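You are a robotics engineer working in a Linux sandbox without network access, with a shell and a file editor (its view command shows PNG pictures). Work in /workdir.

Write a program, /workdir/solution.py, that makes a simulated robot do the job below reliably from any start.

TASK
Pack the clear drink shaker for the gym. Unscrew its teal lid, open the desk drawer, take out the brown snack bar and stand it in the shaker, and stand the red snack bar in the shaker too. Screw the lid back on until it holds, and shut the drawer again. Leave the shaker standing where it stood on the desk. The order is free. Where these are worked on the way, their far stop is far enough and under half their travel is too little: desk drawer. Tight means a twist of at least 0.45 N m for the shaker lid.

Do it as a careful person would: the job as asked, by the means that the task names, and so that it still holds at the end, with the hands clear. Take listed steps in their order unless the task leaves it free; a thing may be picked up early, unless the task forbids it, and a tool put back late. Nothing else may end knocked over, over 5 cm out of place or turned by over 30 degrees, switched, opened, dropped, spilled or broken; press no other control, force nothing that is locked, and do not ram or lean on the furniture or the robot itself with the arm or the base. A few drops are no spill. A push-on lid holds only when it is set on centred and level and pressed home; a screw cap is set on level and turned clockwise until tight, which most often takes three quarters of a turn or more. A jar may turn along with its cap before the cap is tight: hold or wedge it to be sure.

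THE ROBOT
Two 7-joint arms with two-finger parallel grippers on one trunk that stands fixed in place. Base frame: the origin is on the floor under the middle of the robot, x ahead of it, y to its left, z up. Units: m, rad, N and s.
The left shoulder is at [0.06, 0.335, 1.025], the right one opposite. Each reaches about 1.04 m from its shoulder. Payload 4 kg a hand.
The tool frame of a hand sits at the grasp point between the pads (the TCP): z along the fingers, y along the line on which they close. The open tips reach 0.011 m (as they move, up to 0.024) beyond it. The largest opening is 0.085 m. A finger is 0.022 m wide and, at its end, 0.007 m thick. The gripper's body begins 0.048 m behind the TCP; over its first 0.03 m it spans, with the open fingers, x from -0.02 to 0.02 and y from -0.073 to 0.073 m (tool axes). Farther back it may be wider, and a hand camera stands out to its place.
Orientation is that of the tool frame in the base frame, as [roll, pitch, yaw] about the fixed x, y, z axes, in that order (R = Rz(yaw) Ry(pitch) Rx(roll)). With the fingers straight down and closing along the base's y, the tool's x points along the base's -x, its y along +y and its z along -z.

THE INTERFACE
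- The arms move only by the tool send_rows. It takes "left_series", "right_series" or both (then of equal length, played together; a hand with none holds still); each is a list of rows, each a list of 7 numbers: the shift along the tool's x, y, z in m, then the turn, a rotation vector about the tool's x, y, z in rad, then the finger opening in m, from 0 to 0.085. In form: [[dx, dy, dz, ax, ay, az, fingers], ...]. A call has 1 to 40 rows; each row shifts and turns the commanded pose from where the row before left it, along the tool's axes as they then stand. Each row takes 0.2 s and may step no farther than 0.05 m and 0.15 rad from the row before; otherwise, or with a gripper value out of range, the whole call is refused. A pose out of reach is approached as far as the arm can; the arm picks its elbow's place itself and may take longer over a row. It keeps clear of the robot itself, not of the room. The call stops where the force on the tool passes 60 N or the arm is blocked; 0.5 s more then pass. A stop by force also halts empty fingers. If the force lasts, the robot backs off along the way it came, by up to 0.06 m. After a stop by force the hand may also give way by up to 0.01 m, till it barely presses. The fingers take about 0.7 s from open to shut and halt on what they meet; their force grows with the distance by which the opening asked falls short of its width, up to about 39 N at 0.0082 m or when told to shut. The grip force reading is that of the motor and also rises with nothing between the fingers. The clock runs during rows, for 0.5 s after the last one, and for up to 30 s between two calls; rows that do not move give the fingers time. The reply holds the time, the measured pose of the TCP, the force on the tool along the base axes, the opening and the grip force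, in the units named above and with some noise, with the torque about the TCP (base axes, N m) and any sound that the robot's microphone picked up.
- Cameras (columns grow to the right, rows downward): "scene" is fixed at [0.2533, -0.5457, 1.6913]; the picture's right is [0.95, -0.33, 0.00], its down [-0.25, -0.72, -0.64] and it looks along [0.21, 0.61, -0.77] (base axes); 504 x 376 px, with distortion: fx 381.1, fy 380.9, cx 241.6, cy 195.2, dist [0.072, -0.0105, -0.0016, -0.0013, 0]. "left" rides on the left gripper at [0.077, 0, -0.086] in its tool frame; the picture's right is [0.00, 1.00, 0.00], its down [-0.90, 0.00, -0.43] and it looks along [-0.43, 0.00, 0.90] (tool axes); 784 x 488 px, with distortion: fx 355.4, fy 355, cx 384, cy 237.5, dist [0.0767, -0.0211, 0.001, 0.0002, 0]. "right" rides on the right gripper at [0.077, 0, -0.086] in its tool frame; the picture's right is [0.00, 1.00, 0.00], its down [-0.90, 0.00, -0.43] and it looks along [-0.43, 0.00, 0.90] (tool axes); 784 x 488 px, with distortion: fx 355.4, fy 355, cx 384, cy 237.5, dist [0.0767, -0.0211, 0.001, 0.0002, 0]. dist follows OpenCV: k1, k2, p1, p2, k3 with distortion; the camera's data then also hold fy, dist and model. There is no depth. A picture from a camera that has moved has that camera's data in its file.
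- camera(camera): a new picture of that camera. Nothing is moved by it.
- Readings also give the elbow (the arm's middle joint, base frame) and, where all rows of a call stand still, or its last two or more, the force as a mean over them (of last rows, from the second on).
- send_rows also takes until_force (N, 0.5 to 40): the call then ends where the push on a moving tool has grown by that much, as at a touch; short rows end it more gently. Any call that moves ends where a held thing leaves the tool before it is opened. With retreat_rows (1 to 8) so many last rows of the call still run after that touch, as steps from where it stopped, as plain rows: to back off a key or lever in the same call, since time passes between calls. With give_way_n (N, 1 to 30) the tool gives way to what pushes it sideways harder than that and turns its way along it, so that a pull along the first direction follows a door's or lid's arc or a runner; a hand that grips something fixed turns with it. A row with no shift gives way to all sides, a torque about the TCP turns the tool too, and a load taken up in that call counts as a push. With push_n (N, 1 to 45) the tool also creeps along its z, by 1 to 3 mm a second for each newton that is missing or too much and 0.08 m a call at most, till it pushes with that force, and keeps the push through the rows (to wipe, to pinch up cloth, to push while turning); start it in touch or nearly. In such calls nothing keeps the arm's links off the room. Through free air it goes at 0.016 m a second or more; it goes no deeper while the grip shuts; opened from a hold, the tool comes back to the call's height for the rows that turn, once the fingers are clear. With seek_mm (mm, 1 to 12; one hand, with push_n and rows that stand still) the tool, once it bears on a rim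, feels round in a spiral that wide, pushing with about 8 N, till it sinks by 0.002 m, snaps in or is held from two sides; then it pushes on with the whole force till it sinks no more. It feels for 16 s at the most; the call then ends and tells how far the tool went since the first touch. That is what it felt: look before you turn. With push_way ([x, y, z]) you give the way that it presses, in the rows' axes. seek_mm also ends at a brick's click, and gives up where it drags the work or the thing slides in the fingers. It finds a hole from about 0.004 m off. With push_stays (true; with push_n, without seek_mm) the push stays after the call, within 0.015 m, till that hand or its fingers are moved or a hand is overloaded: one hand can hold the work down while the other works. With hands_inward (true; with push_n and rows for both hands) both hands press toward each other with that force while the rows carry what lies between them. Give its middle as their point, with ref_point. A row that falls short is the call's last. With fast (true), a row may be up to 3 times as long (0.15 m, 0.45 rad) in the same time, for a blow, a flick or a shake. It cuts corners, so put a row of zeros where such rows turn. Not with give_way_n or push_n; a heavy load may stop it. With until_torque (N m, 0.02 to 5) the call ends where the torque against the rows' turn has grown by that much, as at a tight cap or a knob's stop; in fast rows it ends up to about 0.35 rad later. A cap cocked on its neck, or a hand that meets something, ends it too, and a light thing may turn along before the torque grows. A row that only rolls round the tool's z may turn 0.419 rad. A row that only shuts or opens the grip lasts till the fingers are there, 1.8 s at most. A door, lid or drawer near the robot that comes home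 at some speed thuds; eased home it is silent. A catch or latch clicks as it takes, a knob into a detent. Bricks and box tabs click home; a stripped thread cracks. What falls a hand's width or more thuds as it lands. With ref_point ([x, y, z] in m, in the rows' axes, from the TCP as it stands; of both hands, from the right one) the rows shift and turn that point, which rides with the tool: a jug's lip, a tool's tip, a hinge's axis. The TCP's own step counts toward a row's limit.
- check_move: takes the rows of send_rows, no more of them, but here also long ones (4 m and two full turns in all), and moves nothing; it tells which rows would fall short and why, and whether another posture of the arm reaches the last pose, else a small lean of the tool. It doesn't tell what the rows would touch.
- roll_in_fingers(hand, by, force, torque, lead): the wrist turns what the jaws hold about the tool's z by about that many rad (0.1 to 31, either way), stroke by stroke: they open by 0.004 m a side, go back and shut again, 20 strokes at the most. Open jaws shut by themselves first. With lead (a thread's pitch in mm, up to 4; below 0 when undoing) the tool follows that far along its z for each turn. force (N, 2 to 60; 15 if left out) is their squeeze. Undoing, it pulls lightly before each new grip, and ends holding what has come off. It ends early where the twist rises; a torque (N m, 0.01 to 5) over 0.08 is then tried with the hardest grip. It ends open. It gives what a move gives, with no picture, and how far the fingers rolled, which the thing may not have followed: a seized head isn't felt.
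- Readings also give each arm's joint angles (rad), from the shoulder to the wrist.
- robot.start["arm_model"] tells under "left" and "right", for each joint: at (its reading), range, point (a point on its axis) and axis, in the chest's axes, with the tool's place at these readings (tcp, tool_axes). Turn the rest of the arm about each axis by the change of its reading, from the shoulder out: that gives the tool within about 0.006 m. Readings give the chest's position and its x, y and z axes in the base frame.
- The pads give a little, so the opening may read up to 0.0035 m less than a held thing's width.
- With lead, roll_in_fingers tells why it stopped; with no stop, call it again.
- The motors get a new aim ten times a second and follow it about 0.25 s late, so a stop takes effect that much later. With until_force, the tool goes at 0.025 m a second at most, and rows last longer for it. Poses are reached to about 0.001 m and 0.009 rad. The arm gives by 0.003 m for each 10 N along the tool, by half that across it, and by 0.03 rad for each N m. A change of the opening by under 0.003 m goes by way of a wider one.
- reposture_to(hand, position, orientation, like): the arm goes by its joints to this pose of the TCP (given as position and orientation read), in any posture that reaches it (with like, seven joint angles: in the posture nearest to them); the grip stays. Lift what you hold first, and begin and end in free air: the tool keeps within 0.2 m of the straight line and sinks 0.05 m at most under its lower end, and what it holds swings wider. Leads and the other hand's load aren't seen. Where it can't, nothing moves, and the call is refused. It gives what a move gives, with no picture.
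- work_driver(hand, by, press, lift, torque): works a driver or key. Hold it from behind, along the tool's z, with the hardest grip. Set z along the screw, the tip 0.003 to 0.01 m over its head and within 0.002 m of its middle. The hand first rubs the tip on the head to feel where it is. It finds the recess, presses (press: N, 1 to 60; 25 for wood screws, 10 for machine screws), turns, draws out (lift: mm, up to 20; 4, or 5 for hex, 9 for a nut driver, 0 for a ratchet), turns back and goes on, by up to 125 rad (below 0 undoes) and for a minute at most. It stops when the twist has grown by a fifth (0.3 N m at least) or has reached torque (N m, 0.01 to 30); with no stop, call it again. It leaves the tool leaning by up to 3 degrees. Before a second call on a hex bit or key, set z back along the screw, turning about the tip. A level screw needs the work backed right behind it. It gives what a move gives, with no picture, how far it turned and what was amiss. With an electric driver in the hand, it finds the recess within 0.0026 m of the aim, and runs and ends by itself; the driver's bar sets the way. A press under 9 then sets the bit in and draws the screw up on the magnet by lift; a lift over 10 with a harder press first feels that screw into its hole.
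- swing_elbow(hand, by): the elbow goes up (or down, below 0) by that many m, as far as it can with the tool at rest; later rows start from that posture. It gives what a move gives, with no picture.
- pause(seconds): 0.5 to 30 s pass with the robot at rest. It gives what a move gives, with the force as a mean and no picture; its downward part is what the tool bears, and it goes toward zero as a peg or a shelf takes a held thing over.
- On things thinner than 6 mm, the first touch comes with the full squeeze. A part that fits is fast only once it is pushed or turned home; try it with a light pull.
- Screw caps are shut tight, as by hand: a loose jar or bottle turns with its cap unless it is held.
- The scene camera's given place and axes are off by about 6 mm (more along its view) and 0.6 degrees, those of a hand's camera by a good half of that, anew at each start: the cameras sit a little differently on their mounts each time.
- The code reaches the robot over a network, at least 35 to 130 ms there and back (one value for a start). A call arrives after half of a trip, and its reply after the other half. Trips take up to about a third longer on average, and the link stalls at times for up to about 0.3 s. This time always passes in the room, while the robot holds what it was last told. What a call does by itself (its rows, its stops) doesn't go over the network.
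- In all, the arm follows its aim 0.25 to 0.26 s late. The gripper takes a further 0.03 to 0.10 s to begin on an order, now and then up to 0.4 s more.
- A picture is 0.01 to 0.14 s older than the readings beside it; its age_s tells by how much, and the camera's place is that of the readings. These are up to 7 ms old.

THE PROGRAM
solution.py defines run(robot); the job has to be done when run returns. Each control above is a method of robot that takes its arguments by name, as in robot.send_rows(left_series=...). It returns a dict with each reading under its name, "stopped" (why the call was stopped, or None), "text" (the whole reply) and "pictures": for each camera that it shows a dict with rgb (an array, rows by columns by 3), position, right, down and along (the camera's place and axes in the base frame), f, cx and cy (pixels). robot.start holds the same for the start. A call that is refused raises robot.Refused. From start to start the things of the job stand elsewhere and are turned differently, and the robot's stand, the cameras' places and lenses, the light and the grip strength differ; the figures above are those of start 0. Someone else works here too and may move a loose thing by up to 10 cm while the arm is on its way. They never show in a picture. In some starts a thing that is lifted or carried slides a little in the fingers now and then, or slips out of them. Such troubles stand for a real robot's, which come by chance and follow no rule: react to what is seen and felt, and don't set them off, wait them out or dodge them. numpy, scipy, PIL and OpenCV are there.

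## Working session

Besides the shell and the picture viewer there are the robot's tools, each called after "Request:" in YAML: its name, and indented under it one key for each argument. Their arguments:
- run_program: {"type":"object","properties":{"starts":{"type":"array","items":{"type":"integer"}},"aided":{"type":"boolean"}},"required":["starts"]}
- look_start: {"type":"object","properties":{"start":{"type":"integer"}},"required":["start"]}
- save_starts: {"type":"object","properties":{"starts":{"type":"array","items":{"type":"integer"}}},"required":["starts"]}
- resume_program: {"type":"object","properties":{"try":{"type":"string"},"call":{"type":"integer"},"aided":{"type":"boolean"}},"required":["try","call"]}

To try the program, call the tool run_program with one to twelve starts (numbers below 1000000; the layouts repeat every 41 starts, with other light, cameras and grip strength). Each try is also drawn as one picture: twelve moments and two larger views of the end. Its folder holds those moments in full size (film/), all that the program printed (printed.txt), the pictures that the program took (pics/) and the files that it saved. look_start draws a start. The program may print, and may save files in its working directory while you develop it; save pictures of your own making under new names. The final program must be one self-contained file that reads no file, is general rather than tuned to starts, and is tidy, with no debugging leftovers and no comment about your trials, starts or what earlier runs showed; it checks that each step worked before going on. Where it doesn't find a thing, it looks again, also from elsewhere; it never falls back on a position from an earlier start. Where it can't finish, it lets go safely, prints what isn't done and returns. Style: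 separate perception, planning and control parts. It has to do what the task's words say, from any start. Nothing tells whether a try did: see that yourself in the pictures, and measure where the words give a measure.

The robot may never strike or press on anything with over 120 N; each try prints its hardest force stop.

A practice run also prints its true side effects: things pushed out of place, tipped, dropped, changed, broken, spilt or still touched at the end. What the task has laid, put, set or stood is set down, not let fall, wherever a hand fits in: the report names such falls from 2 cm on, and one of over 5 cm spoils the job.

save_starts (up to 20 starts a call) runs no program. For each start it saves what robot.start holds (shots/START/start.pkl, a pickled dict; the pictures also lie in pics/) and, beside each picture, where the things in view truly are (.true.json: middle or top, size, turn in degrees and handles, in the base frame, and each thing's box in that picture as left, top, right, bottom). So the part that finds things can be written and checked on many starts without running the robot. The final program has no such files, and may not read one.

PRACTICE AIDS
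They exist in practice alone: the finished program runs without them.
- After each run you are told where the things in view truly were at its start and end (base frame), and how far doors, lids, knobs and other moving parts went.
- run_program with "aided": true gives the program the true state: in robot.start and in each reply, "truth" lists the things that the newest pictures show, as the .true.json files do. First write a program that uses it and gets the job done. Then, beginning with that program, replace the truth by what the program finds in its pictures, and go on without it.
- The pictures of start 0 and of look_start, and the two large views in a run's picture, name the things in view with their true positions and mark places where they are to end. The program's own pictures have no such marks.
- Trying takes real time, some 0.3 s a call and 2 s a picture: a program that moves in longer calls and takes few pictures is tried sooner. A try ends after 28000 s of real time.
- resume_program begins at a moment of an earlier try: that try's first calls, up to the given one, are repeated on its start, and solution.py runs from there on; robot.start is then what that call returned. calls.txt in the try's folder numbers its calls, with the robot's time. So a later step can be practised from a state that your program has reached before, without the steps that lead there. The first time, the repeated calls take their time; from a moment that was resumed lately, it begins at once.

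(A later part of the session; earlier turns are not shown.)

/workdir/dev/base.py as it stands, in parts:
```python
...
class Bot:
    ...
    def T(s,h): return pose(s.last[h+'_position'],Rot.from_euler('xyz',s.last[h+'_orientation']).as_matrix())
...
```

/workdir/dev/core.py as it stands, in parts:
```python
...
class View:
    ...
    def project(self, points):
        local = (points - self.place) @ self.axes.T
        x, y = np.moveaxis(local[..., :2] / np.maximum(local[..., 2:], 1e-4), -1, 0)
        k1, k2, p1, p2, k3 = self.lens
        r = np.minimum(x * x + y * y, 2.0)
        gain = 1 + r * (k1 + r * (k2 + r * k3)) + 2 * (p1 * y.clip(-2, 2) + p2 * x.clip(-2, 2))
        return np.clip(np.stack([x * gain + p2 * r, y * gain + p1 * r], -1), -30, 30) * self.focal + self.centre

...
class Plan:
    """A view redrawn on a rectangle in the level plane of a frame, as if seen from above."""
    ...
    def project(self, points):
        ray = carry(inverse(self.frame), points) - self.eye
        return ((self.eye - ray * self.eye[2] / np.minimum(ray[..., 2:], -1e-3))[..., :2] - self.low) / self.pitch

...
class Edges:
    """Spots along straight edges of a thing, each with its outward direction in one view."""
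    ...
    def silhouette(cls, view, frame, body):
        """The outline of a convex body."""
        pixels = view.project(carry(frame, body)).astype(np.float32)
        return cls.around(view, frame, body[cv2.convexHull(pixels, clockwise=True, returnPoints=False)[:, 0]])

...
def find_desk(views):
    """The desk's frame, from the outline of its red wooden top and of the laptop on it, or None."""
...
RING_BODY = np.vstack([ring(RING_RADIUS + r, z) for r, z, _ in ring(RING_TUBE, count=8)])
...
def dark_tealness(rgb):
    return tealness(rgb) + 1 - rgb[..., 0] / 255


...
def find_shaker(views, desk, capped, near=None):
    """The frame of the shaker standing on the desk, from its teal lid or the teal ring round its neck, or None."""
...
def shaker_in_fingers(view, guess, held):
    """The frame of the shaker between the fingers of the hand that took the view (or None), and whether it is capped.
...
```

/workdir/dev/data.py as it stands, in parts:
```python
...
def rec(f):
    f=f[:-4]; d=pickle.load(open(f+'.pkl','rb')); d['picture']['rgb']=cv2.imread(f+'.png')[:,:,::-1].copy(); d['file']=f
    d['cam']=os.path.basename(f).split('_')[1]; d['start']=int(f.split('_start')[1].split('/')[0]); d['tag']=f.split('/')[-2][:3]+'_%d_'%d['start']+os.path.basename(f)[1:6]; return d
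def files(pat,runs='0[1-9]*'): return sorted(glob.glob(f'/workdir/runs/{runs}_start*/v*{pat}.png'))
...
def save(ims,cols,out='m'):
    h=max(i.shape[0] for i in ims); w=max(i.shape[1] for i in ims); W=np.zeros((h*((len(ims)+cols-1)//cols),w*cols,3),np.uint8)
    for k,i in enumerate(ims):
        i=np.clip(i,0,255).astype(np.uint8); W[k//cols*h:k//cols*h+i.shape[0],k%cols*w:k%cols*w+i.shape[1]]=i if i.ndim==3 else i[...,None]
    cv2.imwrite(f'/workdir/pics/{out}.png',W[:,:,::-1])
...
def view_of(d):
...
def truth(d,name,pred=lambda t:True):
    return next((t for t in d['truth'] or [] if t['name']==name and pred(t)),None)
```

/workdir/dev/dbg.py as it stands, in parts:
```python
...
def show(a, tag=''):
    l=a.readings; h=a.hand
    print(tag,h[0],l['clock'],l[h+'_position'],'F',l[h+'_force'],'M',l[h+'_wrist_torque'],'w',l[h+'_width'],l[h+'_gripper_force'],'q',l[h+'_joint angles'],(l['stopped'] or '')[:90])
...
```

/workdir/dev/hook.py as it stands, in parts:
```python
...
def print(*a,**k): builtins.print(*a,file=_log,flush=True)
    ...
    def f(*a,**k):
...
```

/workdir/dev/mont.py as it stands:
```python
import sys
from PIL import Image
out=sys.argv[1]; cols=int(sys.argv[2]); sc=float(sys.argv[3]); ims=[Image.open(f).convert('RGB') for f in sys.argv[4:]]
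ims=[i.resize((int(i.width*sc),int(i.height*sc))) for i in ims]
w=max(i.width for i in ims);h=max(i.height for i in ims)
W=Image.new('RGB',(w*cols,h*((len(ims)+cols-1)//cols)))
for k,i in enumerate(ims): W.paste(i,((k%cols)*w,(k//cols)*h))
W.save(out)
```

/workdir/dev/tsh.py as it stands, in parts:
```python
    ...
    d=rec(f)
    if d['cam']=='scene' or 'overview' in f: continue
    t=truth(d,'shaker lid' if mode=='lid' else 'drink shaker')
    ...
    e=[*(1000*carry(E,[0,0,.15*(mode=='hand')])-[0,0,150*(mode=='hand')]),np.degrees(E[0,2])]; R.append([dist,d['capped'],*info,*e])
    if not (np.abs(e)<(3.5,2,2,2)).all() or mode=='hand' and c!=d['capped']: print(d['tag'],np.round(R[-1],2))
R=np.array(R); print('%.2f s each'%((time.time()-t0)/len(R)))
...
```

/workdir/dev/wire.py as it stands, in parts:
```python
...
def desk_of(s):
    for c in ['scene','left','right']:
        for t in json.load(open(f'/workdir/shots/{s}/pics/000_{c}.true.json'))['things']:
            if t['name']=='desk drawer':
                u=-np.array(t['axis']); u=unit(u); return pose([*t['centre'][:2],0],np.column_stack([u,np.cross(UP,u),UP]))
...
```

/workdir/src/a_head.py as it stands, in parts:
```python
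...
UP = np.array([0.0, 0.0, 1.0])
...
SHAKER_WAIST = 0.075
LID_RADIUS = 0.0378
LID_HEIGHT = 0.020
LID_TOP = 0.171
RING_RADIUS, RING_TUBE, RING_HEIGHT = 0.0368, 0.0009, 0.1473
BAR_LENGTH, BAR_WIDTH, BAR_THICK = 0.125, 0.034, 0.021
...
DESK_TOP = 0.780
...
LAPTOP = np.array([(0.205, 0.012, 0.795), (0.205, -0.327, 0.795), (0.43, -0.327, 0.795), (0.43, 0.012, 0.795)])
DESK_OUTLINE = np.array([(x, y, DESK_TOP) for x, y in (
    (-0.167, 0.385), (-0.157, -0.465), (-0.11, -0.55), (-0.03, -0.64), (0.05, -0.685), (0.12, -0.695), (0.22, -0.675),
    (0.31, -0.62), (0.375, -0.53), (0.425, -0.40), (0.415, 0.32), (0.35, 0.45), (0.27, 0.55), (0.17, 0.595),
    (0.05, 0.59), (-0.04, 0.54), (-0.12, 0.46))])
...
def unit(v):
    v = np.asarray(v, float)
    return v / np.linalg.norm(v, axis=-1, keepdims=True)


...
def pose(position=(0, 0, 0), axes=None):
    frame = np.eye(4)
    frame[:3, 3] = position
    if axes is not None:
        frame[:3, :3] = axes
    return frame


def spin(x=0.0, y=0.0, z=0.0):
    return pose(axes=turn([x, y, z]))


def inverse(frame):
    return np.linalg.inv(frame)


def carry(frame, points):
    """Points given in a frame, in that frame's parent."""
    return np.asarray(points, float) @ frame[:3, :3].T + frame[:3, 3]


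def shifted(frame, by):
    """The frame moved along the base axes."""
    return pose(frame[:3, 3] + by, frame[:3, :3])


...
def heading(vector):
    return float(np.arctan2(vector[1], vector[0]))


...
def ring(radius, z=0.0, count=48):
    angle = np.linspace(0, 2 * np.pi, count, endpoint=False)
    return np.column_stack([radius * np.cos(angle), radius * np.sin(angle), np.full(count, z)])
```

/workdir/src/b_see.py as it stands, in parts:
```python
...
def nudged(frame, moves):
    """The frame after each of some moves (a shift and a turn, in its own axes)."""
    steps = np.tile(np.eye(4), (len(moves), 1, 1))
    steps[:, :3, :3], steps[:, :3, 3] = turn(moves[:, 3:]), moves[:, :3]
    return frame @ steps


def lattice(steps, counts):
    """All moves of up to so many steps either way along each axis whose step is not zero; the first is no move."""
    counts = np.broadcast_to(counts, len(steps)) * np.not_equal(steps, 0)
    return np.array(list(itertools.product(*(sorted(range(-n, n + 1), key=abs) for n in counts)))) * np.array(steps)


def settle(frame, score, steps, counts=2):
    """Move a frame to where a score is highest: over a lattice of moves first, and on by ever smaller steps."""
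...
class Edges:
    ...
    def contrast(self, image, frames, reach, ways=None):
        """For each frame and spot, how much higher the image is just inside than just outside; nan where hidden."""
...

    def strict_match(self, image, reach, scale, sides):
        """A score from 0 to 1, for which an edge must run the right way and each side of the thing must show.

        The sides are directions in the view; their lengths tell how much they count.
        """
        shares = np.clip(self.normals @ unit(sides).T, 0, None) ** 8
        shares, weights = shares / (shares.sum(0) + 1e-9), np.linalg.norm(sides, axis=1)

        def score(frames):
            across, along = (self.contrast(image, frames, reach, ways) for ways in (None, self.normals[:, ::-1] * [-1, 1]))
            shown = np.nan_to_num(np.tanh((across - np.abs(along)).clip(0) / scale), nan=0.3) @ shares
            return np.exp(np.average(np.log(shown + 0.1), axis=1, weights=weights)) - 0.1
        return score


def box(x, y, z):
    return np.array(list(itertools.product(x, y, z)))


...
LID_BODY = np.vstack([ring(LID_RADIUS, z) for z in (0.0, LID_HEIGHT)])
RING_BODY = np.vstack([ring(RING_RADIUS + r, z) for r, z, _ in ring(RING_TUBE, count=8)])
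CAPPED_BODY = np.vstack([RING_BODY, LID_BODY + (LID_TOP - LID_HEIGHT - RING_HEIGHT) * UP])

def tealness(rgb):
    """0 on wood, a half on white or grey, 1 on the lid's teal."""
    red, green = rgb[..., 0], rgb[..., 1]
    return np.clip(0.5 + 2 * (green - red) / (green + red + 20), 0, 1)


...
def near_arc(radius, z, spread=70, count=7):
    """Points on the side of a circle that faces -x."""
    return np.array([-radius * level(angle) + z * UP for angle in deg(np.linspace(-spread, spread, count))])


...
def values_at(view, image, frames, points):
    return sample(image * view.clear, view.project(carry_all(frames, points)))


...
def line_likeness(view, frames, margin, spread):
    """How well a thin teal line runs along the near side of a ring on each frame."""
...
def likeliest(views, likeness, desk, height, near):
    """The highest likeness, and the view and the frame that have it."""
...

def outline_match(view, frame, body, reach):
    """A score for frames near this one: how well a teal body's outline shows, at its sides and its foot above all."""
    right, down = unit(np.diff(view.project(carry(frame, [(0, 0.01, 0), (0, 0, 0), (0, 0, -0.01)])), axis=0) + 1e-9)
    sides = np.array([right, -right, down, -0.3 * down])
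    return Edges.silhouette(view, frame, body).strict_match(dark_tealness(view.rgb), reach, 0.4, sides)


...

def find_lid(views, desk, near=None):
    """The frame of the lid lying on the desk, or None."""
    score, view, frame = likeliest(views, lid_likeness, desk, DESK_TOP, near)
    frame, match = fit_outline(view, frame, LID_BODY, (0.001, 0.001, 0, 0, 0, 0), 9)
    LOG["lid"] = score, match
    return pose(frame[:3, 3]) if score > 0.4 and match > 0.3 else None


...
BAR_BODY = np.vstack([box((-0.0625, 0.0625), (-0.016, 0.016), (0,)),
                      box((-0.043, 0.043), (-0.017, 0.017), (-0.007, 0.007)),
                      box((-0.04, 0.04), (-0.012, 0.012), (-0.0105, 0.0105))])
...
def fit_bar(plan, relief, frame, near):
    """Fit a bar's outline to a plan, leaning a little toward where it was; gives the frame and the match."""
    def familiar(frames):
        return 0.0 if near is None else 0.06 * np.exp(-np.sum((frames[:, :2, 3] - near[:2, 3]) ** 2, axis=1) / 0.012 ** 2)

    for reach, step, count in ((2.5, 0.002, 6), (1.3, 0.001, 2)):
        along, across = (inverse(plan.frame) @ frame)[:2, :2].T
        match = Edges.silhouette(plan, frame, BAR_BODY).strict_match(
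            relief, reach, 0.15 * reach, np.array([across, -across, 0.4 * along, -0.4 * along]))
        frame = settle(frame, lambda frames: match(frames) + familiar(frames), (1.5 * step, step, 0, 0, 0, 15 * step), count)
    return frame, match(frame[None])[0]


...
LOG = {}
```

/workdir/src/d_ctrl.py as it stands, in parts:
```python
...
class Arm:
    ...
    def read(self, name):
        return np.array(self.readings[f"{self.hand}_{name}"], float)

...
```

```bash
cd /workdir && sed -n '/== open_drawer/,/== uncap/p' runs/023_start45/log.txt | cut -c1-200; sed -n '/== shut_drawer/,$p' runs/023_start45/log.txt | cut -c1-200;  grep -E "^35[4-7] " runs/023_start45/log.txt | cut -c1-200; cd dev; python - <<'E'
from data import *
from wire import desk_of
d=rec(files('take_shaker-close_in','023')[0]); T=desk_of(4); print(T[:2,3],np.degrees(heading(T[:3,0])),(inverse(T)@d['desk'])[:2,3],np.degrees(heading(d['desk'][:3,0])))
E
python mont.py ../pics/m.png 2 0.8 ../runs/023_start45/v346*.png ../runs/023_start45/v398*.png ../runs/023_start45/v384*.png ../runs/023_start45/v328*.png ../runs/023_start83/v282*.png ../runs/023_start83/v283*.png
```

```text
== open_drawer call 16 t 34.2
21 r open_drawer/slide_drawer (829.1 -115.3 657.9) F [-2.3 -0.7  0.6] Mz 0.02 w 28.2 row 13 (right): F
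23 r open_drawer/slide_drawer (825.8 -118.2 666.0) F [-1.5  0.5  4.7] Mz -0.21 w 11.9 
35 l open_drawer/slide_drawer (463.7 150.4 747.3) F [-1.4 -0.4 -0.1] Mz -0.02 w 50.6 row 9 (left): F
36 l open_drawer/slide_drawer (461.2 148.5 749.2) F [-5.8 -4.1  6.3] Mz -0.38 w 18.2 
Trouble: the fingers missed the drawer.
47 l open_drawer/slide_drawer (464.3 150.6 726.2) F [ 1.4  1.3 -0.3] Mz -0.60 w 26.4 
48 l open_drawer/slide_drawer (362.5 49.0 726.2) F [12.3 -1.2  1.3] Mz -0.80 w 26.1 
49 l open_drawer/slide_drawer (331.6 18.5 726.4) F [14.  -1.   0.3] Mz -0.69 w 26.1 
== uncap call 51 t 117.4
== shut_drawer call 589 t 1278.7
595 r shut_drawer/slide_drawer (433.2 -83.3 726.5) F [ 6.2  4.5 -0.3] Mz -0.55 w 26.6 
605 r shut_drawer/slide_drawer (739.1 -200.2 657.0) F [-0.8 -0.4  0.6] Mz -0.02 w 27.6 row 13 (right): F
607 r shut_drawer/slide_drawer (736.0 -202.9 665.6) F [-0.8  1.2  7. ] Mz 0.05 w 12.0 
608 r shut_drawer/slide_drawer (814.6 -124.5 665.6) F [-10.6  -0.9   9.5] Mz 0.07 w 12.0 
609 r shut_drawer/slide_drawer (823.7 -115.4 665.4) F [-2.8 -0.9  1.9] Mz -0.19 w 12.0 row 9 (right): F heard: thud
Trouble: the drawer stands ajar.
619 r shut_drawer/slide_drawer (829.2 -115.5 656.7) F [-0.5 -0.8 -1.2] Mz 0.01 w 28.6 row 13 (right): F
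621 r shut_drawer/slide_drawer (826.8 -118.6 665.8) F [-0.7  0.8  5.1] Mz -0.17 w 11.7 
623 r shut_drawer/slide_drawer (822.6 -122.7 665.4) F [0.4 0.1 0. ] Mz -0.07 w 11.7 row 5 (right): F
Trouble: the drawer did not follow the hand.
633 r shut_drawer/slide_drawer (825.2 -119.6 658.3) F [-0.2  0.2 -0.3] Mz -0.03 w 28.4 row 13 (right): F
635 r shut_drawer/slide_drawer (822.2 -123.4 666.0) F [-0.2  0.6  5. ] Mz 0.08 w 11.9 
637 r shut_drawer/slide_drawer (822.4 -123.3 666.0) F [ 0.6 -0.3  0.7] Mz 0.01 w 11.9 row 5 (right): F
Trouble: the drawer did not follow the hand.
647 r shut_drawer/slide_drawer (825.3 -118.9 657.5) F [ 0.4 -0.2 -0.3] Mz -0.02 w 28.4 row 13 (right): F
649 r shut_drawer/slide_drawer (822.0 -123.0 665.6) F [-0.3  0.4  5.8] Mz 0.04 w 11.9 
651 r shut_drawer/slide_drawer (822.4 -122.7 665.6) F [ 1.5  1.1 -0.7] Mz -0.11 w 11.9 row 4 (right): F
Trouble: the drawer stands ajar.
661 r shut_drawer/slide_drawer (825.8 -118.6 657.3) F [-0.5 -1.5 -0.1] Mz -0.00 w 28.4 row 13 (right): F
663 r shut_drawer/slide_drawer (822.5 -121.6 665.6) F [0.2 0.8 6.8] Mz -0.02 w 12.1 
665 r shut_drawer/slide_drawer (822.9 -121.3 665.6) F [ 3.   0.8 -0.4] Mz -0.17 w 12.1 row 5 (right): F
Trouble: the drawer stands ajar.
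== let_go call 670 t 1447.3
Not done: screw the lid on, shut the drawer.
354    held r shaker (0.1 -0.4 -4.4) tilt 0 put_lid_on/seat_lid F [ 0.2  0.5 -1.7] [-0.2 -0.1 -0.7]
355 l put_lid_on/seat_lid (578.7 277.6 1010.2) F [0.7 0.  1.1] Mz 0.00 w 74.6 row 12 (left): F
356 l put_lid_on/seat_lid (581.1 275.4 1005.6) F [-1.2  4.9  7.8] Mz 0.10 w 74.6 
[0.803 0.179] 45.0 [0.0043 0.0104] 43.02329560679866
```

View /workdir/pics/m.png

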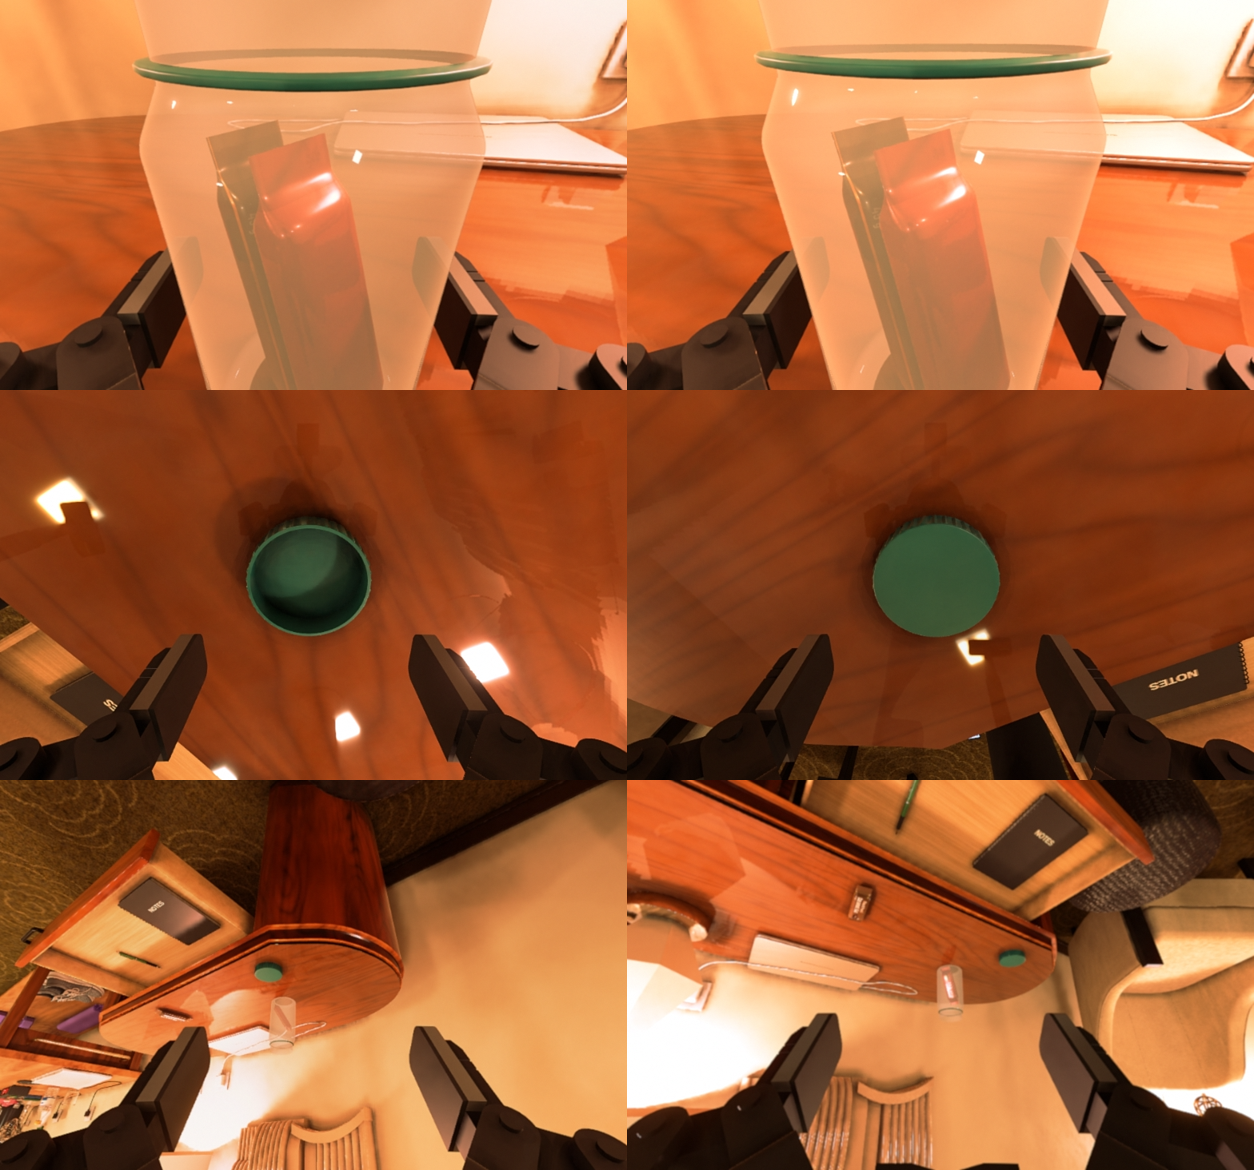

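```bash
cd /workdir/dev && cat > e7.py <<'E'
from data import *
from wire import desk_of
ims=[]
for tag in sys.argv[1:]:
    r,s,n=tag.split('_')[:3]; d=rec(glob.glob(f'/workdir/runs/{r}_start{s}/v{n}*.png')[0]); v=view_of(d); t=truth(d,'drink shaker'); F=pose([*t['centre'][:2],.78]); F=F@spin(z=heading(F[:3,3]-v.place))
    hand=np.linalg.norm((F[:3,3]-v.place)[:2])<.11
    G=shaker_in_fingers(v,F,False)[0] if hand else find_shaker([v],desk_of(int(s)%41),d['capped'],F)
    print(tag,(1000*(inverse(F)@G)[:3,3]).round(1)); row=[]
    for side in (1,-1):
     for src in (d['picture']['rgb'],np.dstack([(dark_tealness(v.rgb)*128).astype(np.uint8)]*3)):
      c=v.project(carry(F,[-.012,.029*side,RING_HEIGHT])); z=4 if hand else 7; M=np.array([[z,0,175-z*c[0]],[0,z,90-z*c[1]]]); im=cv2.warpAffine(src,M,(350,200),flags=cv2.INTER_CUBIC)
      for X,col in ((F,(0,0,255)),(G,(255,0,255))):
        X=X@pose(RING_HEIGHT*UP); e=Edges.silhouette(v,X,RING_BODY); px=v.project(carry(X,e.points))*z+M[:,2]
        for p in px: cv2.circle(im,tuple(p.round().astype(int)),1,col,-1)
      ims.append(im)
save(ims,4)
E
python e7.py 023_45_346 023_45_398 023_45_158 023_45_162 018_8_054; cat > e9.py <<'E'
from data import *
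from wire import desk_of
ims=[]
for run in sorted(glob.glob('/workdir/runs/%s*'%sys.argv[1])):
    ds=[rec(f) for f in sorted(glob.glob(run+'/v*.png'))[:2]]; vs=[view_of(d) for d in ds]; T=desk_of(ds[0]['start']%41); D=find_desk(vs)
    for v in vs:
        p=Plan(v,shifted(T,.78*UP),(-.3,-.8),(.55,.7),.0025); im=p.rgb.astype(np.uint8).copy()
        for X,col in ((T,(0,0,255)),(D,(0,255,0))):
            for c in (DESK_OUTLINE,LAPTOP): cv2.polylines(im,[p.project(carry(X,c)).round().astype(np.int32)],True,col,1)
        ims.append(im)
save(ims,4,'m1')
E
python e9.py 023
```

```text
023_45_346 [ 4.7  3.4 -0.2]
023_45_398 [ 6.3  4.3 -0.5]
023_45_158 [-6.7 -1.6  0. ]
023_45_162 [-9.  -1.9  0. ]
018_8_054 [0.3 0.8 0. ]
```

View /workdir/pics/m.png

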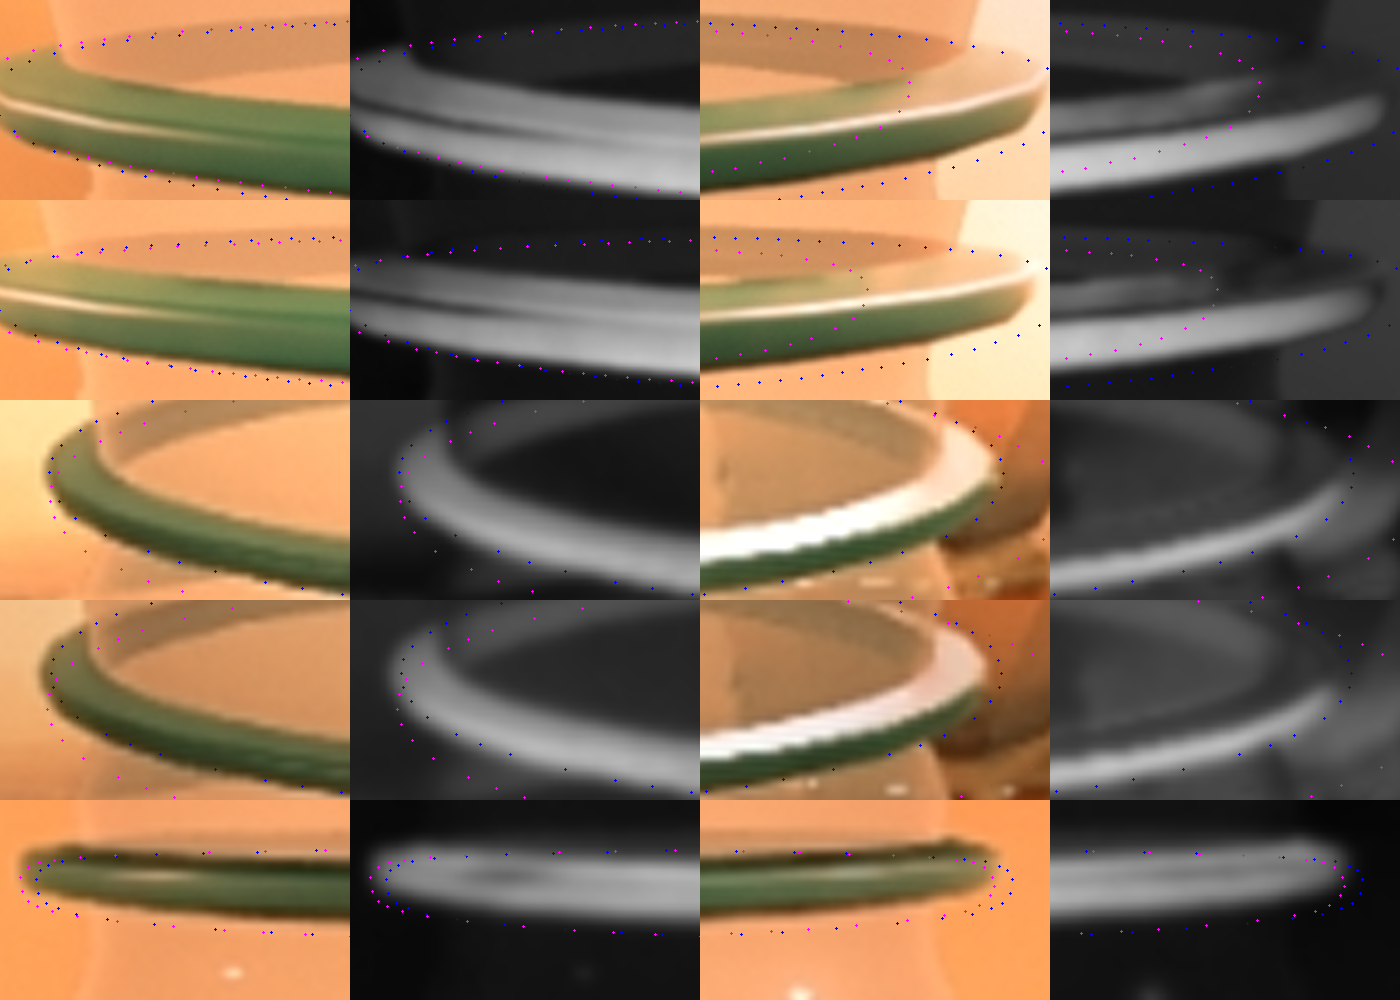

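View /workdir/pics/m1.png

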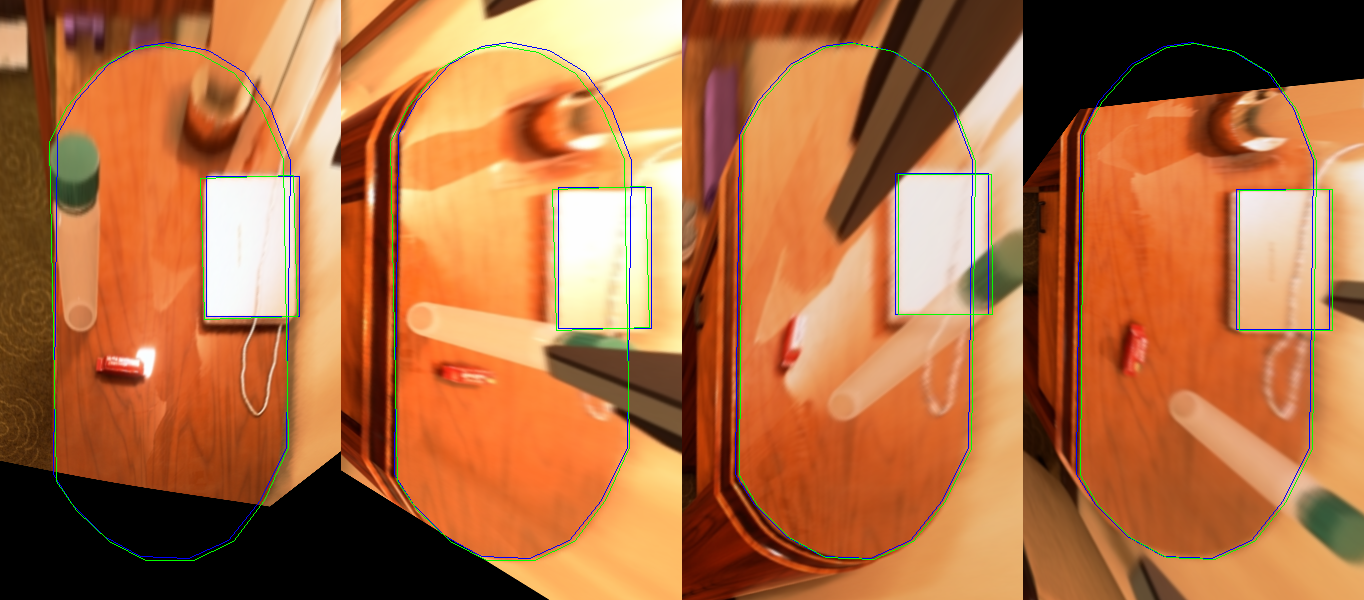

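```bash
cd /workdir && cat > dev/ed.py <<'E'
class F:
    def __init__(s,p): s.p='/workdir/'+p; s.s=open(s.p).read()
    def __enter__(s): return s
    def __exit__(s,e,*a):
        if e is None: open(s.p,'w').write(s.s)
    def sub(s,a,b,n=1):
        assert s.s.count(a)>=1 and (n==0 or s.s.count(a)==n),(a,s.s.count(a)); s.s=s.s.replace(a,b)
    def between(s,a,b,new):
        assert s.s.count(a)==1,(a,s.s.count(a))
        i=s.s.index(a); j=s.s.index(b,i+1) if b else len(s.s); s.s=s.s[:i]+new+s.s[j:]
E
cd dev && python - <<'E'
from ed import F
with F('src/a_head.py') as f:
    f.sub("RING_RADIUS, RING_TUBE, RING_HEIGHT = 0.0368, 0.0009, 0.1473","RING_RADIUS, RING_THICK, RING_HEIGHT = 0.0376, 0.0016, 0.1472")
with F('src/b_see.py') as f:
    f.between("    def strict_match","def box(",'''    def facing(self, ways):
        """For each spot and each of some directions in the view, how far the spot belongs to that side."""
        return np.clip(self.normals @ unit(ways).T, 0, None) ** 8

    def strict_match(self, image, reach, scale, sides, weights):
        """A score from 0 to 1, for which an edge must run the right way and each side of the thing must show."""
        shares, ways = sides / (sides.sum(0) + 1e-9), (self.normals, self.normals[:, ::-1] * [-1, 1])

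        def score(frames):
            across, along = (self.contrast(image, frames, reach, way) for way in ways)
            shown = np.nan_to_num(np.tanh((across - np.abs(along)).clip(0) / scale), nan=0.3) @ shares
            return np.exp(np.average(np.log(shown + 0.1), axis=1, weights=weights)) - 0.1
        return score


''')
    f.sub('''        match = Edges.silhouette(plan, frame, BAR_BODY).strict_match(
            relief, reach, 0.15 * reach, np.array([across, -across, 0.4 * along, -0.4 * along]))
''','''        edges = Edges.silhouette(plan, frame, BAR_BODY)
        sides = edges.facing([across, -across, along, -along])
        match = edges.strict_match(relief, reach, 0.15 * reach, sides, (1, 1, 0.4, 0.4))
''')
    f.between("RING_BODY = ","def tealness",'''CAPPED_BODY = np.vstack([ring(RING_RADIUS, RING_HEIGHT - RING_THICK / 2), ring(LID_RADIUS, LID_TOP)])


''')
    f.between("def outline_match","def find_lid",'''def body_match(view, frame, reach, body):
    """A score for frames near this one: how well a teal body's outline shows, at its sides and its foot above all."""
    right, down = np.diff(view.project(carry(frame, body[0, 2] * UP + [(0, 0.01, 0), (0, 0, 0), (0, 0, -0.01)])), axis=0)
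    edges = Edges.silhouette(view, frame, body)
    sides = edges.facing(np.array([right, -right, down, -down]) + 1e-9)
    return edges.strict_match(dark_tealness(view.rgb), reach, 0.4, sides, (1, 1, 1, 0.3))


def ring_match(view, frame, reach, height):
    """The same for the dark outer face of the ring at a height over the frame: its two ends and its lower edge."""
    distance = np.linalg.norm(carry(inverse(frame), view.place)[:2])
    spread = np.degrees(np.arccos(min(0.8, RING_RADIUS / distance)))
    edge = near_arc(RING_RADIUS, height - RING_THICK / 2, spread, 16)
    corners = np.vstack([edge[0] + RING_THICK * UP, edge, edge[-1] + RING_THICK * UP])
    edges = Edges(view, frame, corners[:-1], corners[1:], spacing=4.0)
    end, across = edges.points[:, 2] > edge[0, 2] + 1e-5, edges.points[:, 1] / RING_RADIUS
    sides = [end & (across > 0), end & (across < 0), ~end & (across > 0.55), ~end & (across < -0.55), abs(across) < 0.55]
    return edges.strict_match(dark_tealness(view.rgb), reach, 0.4, np.column_stack(sides), np.ones(5))


def fit_outline(view, frame, matcher, shape, steps, counts):
    """Fit an outline to a view; gives the frame and the match."""
    frame = settle(frame, matcher(view, frame, 1.8, shape), steps, counts)
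    match = matcher(view, frame, 1.4, shape)
    frame = settle(frame, match, np.multiply(steps, 0.5), 1)
    return frame, match(frame[None])[0]


def find_shaker(views, desk, capped, near=None):
    """The frame of the shaker standing on the desk, from its teal lid or the teal ring round its neck, or None."""
    likeness, height = (lid_likeness, LID_TOP - LID_HEIGHT) if capped else (ring_likeness, RING_HEIGHT)
    score, view, frame = likeliest(views, likeness, desk, DESK_TOP + height, near)
    close = np.linalg.norm(frame[:3, 3] - view.place) < 0.35
    steps = (0.002, 0.0008, 0.0006, 0, 0, 0) if close else (0.003, 0.002, 0, 0, 0, 0)
    frame[2, 3] = DESK_TOP
    frame, match = fit_outline(view, frame, *((body_match, CAPPED_BODY) if capped else (ring_match, RING_HEIGHT)),
                               steps, (12, 6, 6, 0, 0, 0))
    LOG["shaker"] = score, match, frame[2, 3] - DESK_TOP
    return pose([*frame[:2, 3], DESK_TOP]) if score > 0.45 and match > 0.25 else None


def shaker_in_fingers(view, guess, held):
    """The frame of the shaker between the fingers of the hand that took the view (or None), and whether it is capped.

    Standing, it may be a little off along the desk; held, it may have slid along its axis or swung between the pads.
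    """
    waist, height = guess @ pose(SHAKER_WAIST * UP), RING_HEIGHT - SHAKER_WAIST
    facing = spin(z=heading(-carry(inverse(waist), view.place)))
    steps, counts = (((0, 0.0007, 0.0004, 0, 0.01, 0), (0, 5, 50, 0, 17, 0)) if held else
                     ((0.0007, 0.0007, 0.0004, 0, 0, 0), (24, 9, 8, 0, 0, 0)))
    trials = nudged(waist @ facing, lattice(steps, counts))
    line = line_likeness(view, trials @ pose(height * UP), 0.002, 45)
    likely = trials[np.argsort(-line)[:4000]][:np.sum(line >= 0.8 * line.max())]
    waist = likely[ring_match(view, waist @ facing, 2.5, height)(likely).argmax()]
    waist, match = fit_outline(view, waist, ring_match, height, np.multiply(steps, 0.5), 3)
    band = values_at(view, dark_tealness(view.rgb), waist[None], near_arc(LID_RADIUS, height + 0.0075, 60))
    LOG["held"] = line.max(), match
    frame = waist @ inverse(facing) @ pose(-SHAKER_WAIST * UP)
    return frame if line.max() > 0.6 and match > 0.2 else None, bool(np.median(band) > 1.15)


''')
    f.sub("fit_outline(view, frame, LID_BODY, (0.001","fit_outline(view, frame, body_match, LID_BODY, (0.001")
with F('dev/tsh.py') as f:
    f.sub("if d['cam']=='scene' or 'overview' in f: continue","if d['cam']=='scene' or 'overview' in f or 'views' in f or d['start']==83 and int(d['tag'].split('_')[2])>300: continue")
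    f.sub("(3.5,2,2,2)","(3,2,2,2.5)")
E
cat x4.py; cd ..; ./build; cd dev; (python tsh.py stand > /tmp/a & python tsh.py hand >/tmp/b ; wait); tail -n 22 /tmp/a /tmp/b
```

```text
def run(robot):
    try:
        j=LAST['job']=Job(robot); j.overview(); print([a.joints.round(2) for a in j.arms])
    except Exception: print(traceback.format_exc())
==> /tmp/a <==
020_20_143_l [0.24 0.   0.72 0.55 3.57 0.45 0.   0.  ]
023_45_065_r [0.08 1.   1.   0.54 2.43 2.15 0.22 0.  ]
023_45_156_l [0.24 0.   0.76 0.62 4.77 0.95 0.   0.  ]
023_45_158_l [ 0.15  0.    0.97  0.62 -7.29 -1.63  0.    0.  ]
023_45_160_l [ 0.16  0.    0.92  0.56 10.17  2.52  0.    0.  ]
023_45_162_l [ 0.16  0.    0.94  0.57 10.3   2.41  0.    0.  ]
023_45_166_l [ 0.15  0.    0.93  0.59 -9.44 -2.11  0.    0.  ]
023_45_292_l [0.24 0.   0.74 0.66 4.06 0.74 0.   0.  ]
023_45_346_r [ 0.08  0.    1.    0.42  4.7   2.74 -0.43  0.  ]
023_45_507_r [0.15 0.   0.95 0.8  3.57 0.07 0.   0.  ]
023_83_047_r [0.24 1.   0.94 0.91 3.49 0.87 0.   0.  ]
023_83_141_l [0.24 0.   0.99 0.91 4.35 1.64 0.   0.  ]
023_83_245_l [0.24 0.   0.99 0.95 3.45 2.12 0.   0.  ]
023_83_247_l [0.16 0.   0.99 0.88 1.53 2.12 0.   0.  ]
023_83_250_l [0.08 0.   1.   0.71 1.04 2.02 0.   0.  ]
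0.61 s each
0 0 54 min [1.   0.42] max [1.   0.87] median [1.   0.66 0.47 0.17 0.   0.  ] sd [1.34 1.08 0.49 0.  ]
0 1 25 min [1.   0.54] max [1.   0.81] median [1.   0.68 0.64 0.33 0.15 0.  ] sd [1.27 1.09 0.47 0.  ]
0.11 0 58 min [0.92 0.54] max [1.   0.91] median [0.98 0.8  1.57 0.16 0.   0.  ] sd [2.62 0.92 0.   0.  ]
0.11 1 25 min [0.84 0.61] max [1.   0.79] median [ 1.    0.73 -0.43  0.33  0.    0.  ] sd [0.64 0.66 0.   0.  ]
0.2 0 55 min [0.68 0.42] max [1.   0.96] median [0.99 0.93 2.49 0.16 0.   0.  ] sd [1.3  0.75 0.   0.  ]
0.2 1 25 min [0.82 0.7 ] max [0.99 0.95] median [0.92 0.9  1.62 0.32 0.   0.  ] sd [1.42 0.66 0.   0.  ]

==> /tmp/b <==
013_0_050_r [ 0.08  1.    1.    0.56  3.47 -1.75 -2.17  2.53]
017_20_100_l [0.08 1.   1.   0.72 0.57 0.7  0.16 0.08]
018_15_056_l [ 0.09  1.    1.    0.63  3.28  0.26 -1.71  1.75]
018_4_053_r [ 0.09  1.    1.    0.61  1.7  -2.23 -0.4   0.67]
018_8_057_l [0.08 1.   1.   0.54 0.45 0.57 0.28 0.68]
023_83_250_l [ 0.08  0.    1.    0.71  1.15  2.06 -0.41  0.75]
0.97 s each
0 0 54 min [0.99 0.42] max [1.   0.87] median [ 1.    0.65  0.61  0.07 -0.21  0.51] sd [0.65 0.78 0.59 0.8 ]
0 1 25 min [1.   0.54] max [1.   0.81] median [1.   0.66 0.66 0.31 0.16 0.58] sd [1.08 0.91 0.72 0.77]
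```

```bash
cd /workdir/dev && python - <<'E'
from ed import F
with F('src/b_see.py') as f:
    f.between("def ring_match","def fit_outline",'''def ring_match(view, frame, reach, height):
    """The same for the ring at a height over the frame: its dark lower edge, and its two ends, which may glare."""
    distance = np.linalg.norm(carry(inverse(frame), view.place)[:2])
    arc = near_arc(RING_RADIUS, height - RING_THICK / 2, np.degrees(np.arccos(min(0.8, RING_RADIUS / distance))), 16)
    low, high = (arc[[0, -1]] + share * RING_THICK * UP for share in (0.3, 1.1))
    foot = Edges(view, frame, arc[:-1], arc[1:], spacing=4.0)
    ends = Edges(view, frame, np.array([high[0], low[1]]), np.array([low[0], high[1]]), spacing=1.0)
    zones = np.digitize(foot.points[:, 1] / RING_RADIUS, (-0.85, -0.5, 0.5, 0.85))
    foot = foot.strict_match(dark_tealness(view.rgb), reach, 0.4, np.eye(5)[zones], np.ones(5))
    ends = ends.strict_match(view.rgb, reach, 50, np.eye(2)[np.int32(ends.points[:, 1] > 0)], np.ones(2))
    return lambda frames: foot(frames) * (0.5 + 0.5 * ends(frames))


''')
with F('dev/tsh.py') as f:
    f.sub("(3,2,2,2.5)","(5 if dist>.2 else 3,2.5,2,2.5)")
E
cd ..; ./build; cd dev; (python tsh.py stand > /tmp/a & python tsh.py hand >/tmp/b ; wait); tail -n 22 /tmp/a /tmp/b
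```

```text
==> /tmp/a <==
013_0_208_l [0.24 0.   0.99 0.89 5.47 0.96 0.   0.  ]
013_0_213_l [0.08 0.   1.   0.18  nan  nan  nan  nan]
017_0_273_l [0.24 0.   0.99 0.87 5.4  0.25 0.   0.  ]
018_11_154_l [0.24 0.   0.79 0.67 5.4  1.14 0.   0.  ]
018_12_139_r [ 0.16  0.    0.97  0.68  3.54 -0.79  0.    0.  ]
018_8_057_l [0.08 1.   1.   0.16  nan  nan  nan  nan]
018_8_188_l [0.08 0.   1.   0.17  nan  nan  nan  nan]
018_8_312_l [0.08 0.   1.   0.19  nan  nan  nan  nan]
020_20_145_l [0.16 0.   0.98 0.62 8.18 1.83 0.   0.  ]
023_45_065_r [0.08 1.   1.   0.2   nan  nan  nan  nan]
023_45_346_r [0.08 0.   1.   0.19  nan  nan  nan  nan]
023_45_398_r [0.08 0.   1.   0.18  nan  nan  nan  nan]
023_45_450_r [0.08 0.   1.   0.17  nan  nan  nan  nan]
023_45_510_r [0.08 0.   1.   0.18  nan  nan  nan  nan]
023_45_560_r [0.08 0.   1.   0.18  nan  nan  nan  nan]
0.70 s each
0 0 54 min [1.   0.17] max [1.   0.83] median [1.   0.42 0.35 0.02 0.01 0.  ] sd [0.55 0.72 0.4  0.  ]
0 1 25 min [1.   0.16] max [1.   0.81] median [ 1.    0.6   0.57 -0.05  0.15  0.  ] sd [0.56 0.73 0.38 0.  ]
0.11 0 58 min [0.92 0.44] max [1.   0.85] median [0.98 0.72 0.82 0.28 0.   0.  ] sd [1.32 0.77 0.   0.  ]
0.11 1 25 min [0.84 0.61] max [1.   0.79] median [ 1.    0.73 -0.43  0.33  0.    0.  ] sd [0.64 0.66 0.   0.  ]
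0.2 0 55 min [0.68 0.46] max [1.   0.95] median [0.99 0.86 3.17 0.26 0.   0.  ] sd [1.42 0.74 0.   0.  ]
0.2 1 25 min [0.82 0.7 ] max [0.99 0.95] median [0.92 0.9  1.62 0.32 0.   0.  ] sd [1.42 0.66 0.   0.  ]

==> /tmp/b <==
018_1_253_l [0.08 0.   1.   0.19  nan  nan  nan  nan]
018_1_297_l [ 0.08  0.    1.    0.43  7.06  1.57 -4.47  5.05]
018_12_054_r [ 0.08  1.    1.    0.49  4.33 -1.05 -2.67  2.91]
018_12_270_r [ 0.08  0.    1.    0.44  4.12 -0.88 -2.47  2.63]
018_12_311_r [ 0.08  0.    1.    0.5   3.11 -0.87 -2.81  3.43]
018_15_056_l [ 0.09  1.    1.    0.53  3.06 -0.74 -1.8   1.6 ]
018_17_188_r [ 0.08  0.    1.    0.44  3.57 -1.58 -2.47  3.19]
018_4_243_l [ 0.08  0.    1.    0.36  4.64 -0.26 -3.1   4.52]
018_8_057_l [0.08 1.   1.   0.19  nan  nan  nan  nan]
018_8_188_l [0.08 0.   1.   0.16  nan  nan  nan  nan]
018_8_268_l [0.08 0.   1.   0.19  nan  nan  nan  nan]
018_8_312_l [0.08 0.   1.   0.19  nan  nan  nan  nan]
020_17_055_r [ 0.08  1.    1.    0.48  3.17 -1.23 -1.33  2.11]
023_45_065_r [0.08 1.   1.   0.2   nan  nan  nan  nan]
023_45_346_r [0.08 0.   1.   0.2   nan  nan  nan  nan]
023_45_398_r [0.08 0.   1.   0.18  nan  nan  nan  nan]
023_45_450_r [0.08 0.   1.   0.18  nan  nan  nan  nan]
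023_45_510_r [0.08 0.   1.   0.18  nan  nan  nan  nan]
023_45_560_r [0.08 0.   1.   0.19  nan  nan  nan  nan]
0.94 s each
0 0 54 min [0.99 0.16] max [1.  0.8] median [ 1.    0.46  0.54 -0.13 -0.27  0.55] sd [1.45 0.75 1.07 1.29]
0 1 25 min [1.   0.19] max [1.   0.79] median [1.   0.57 0.75 0.   0.07 0.22] sd [1.11 0.78 0.88 0.85]
```

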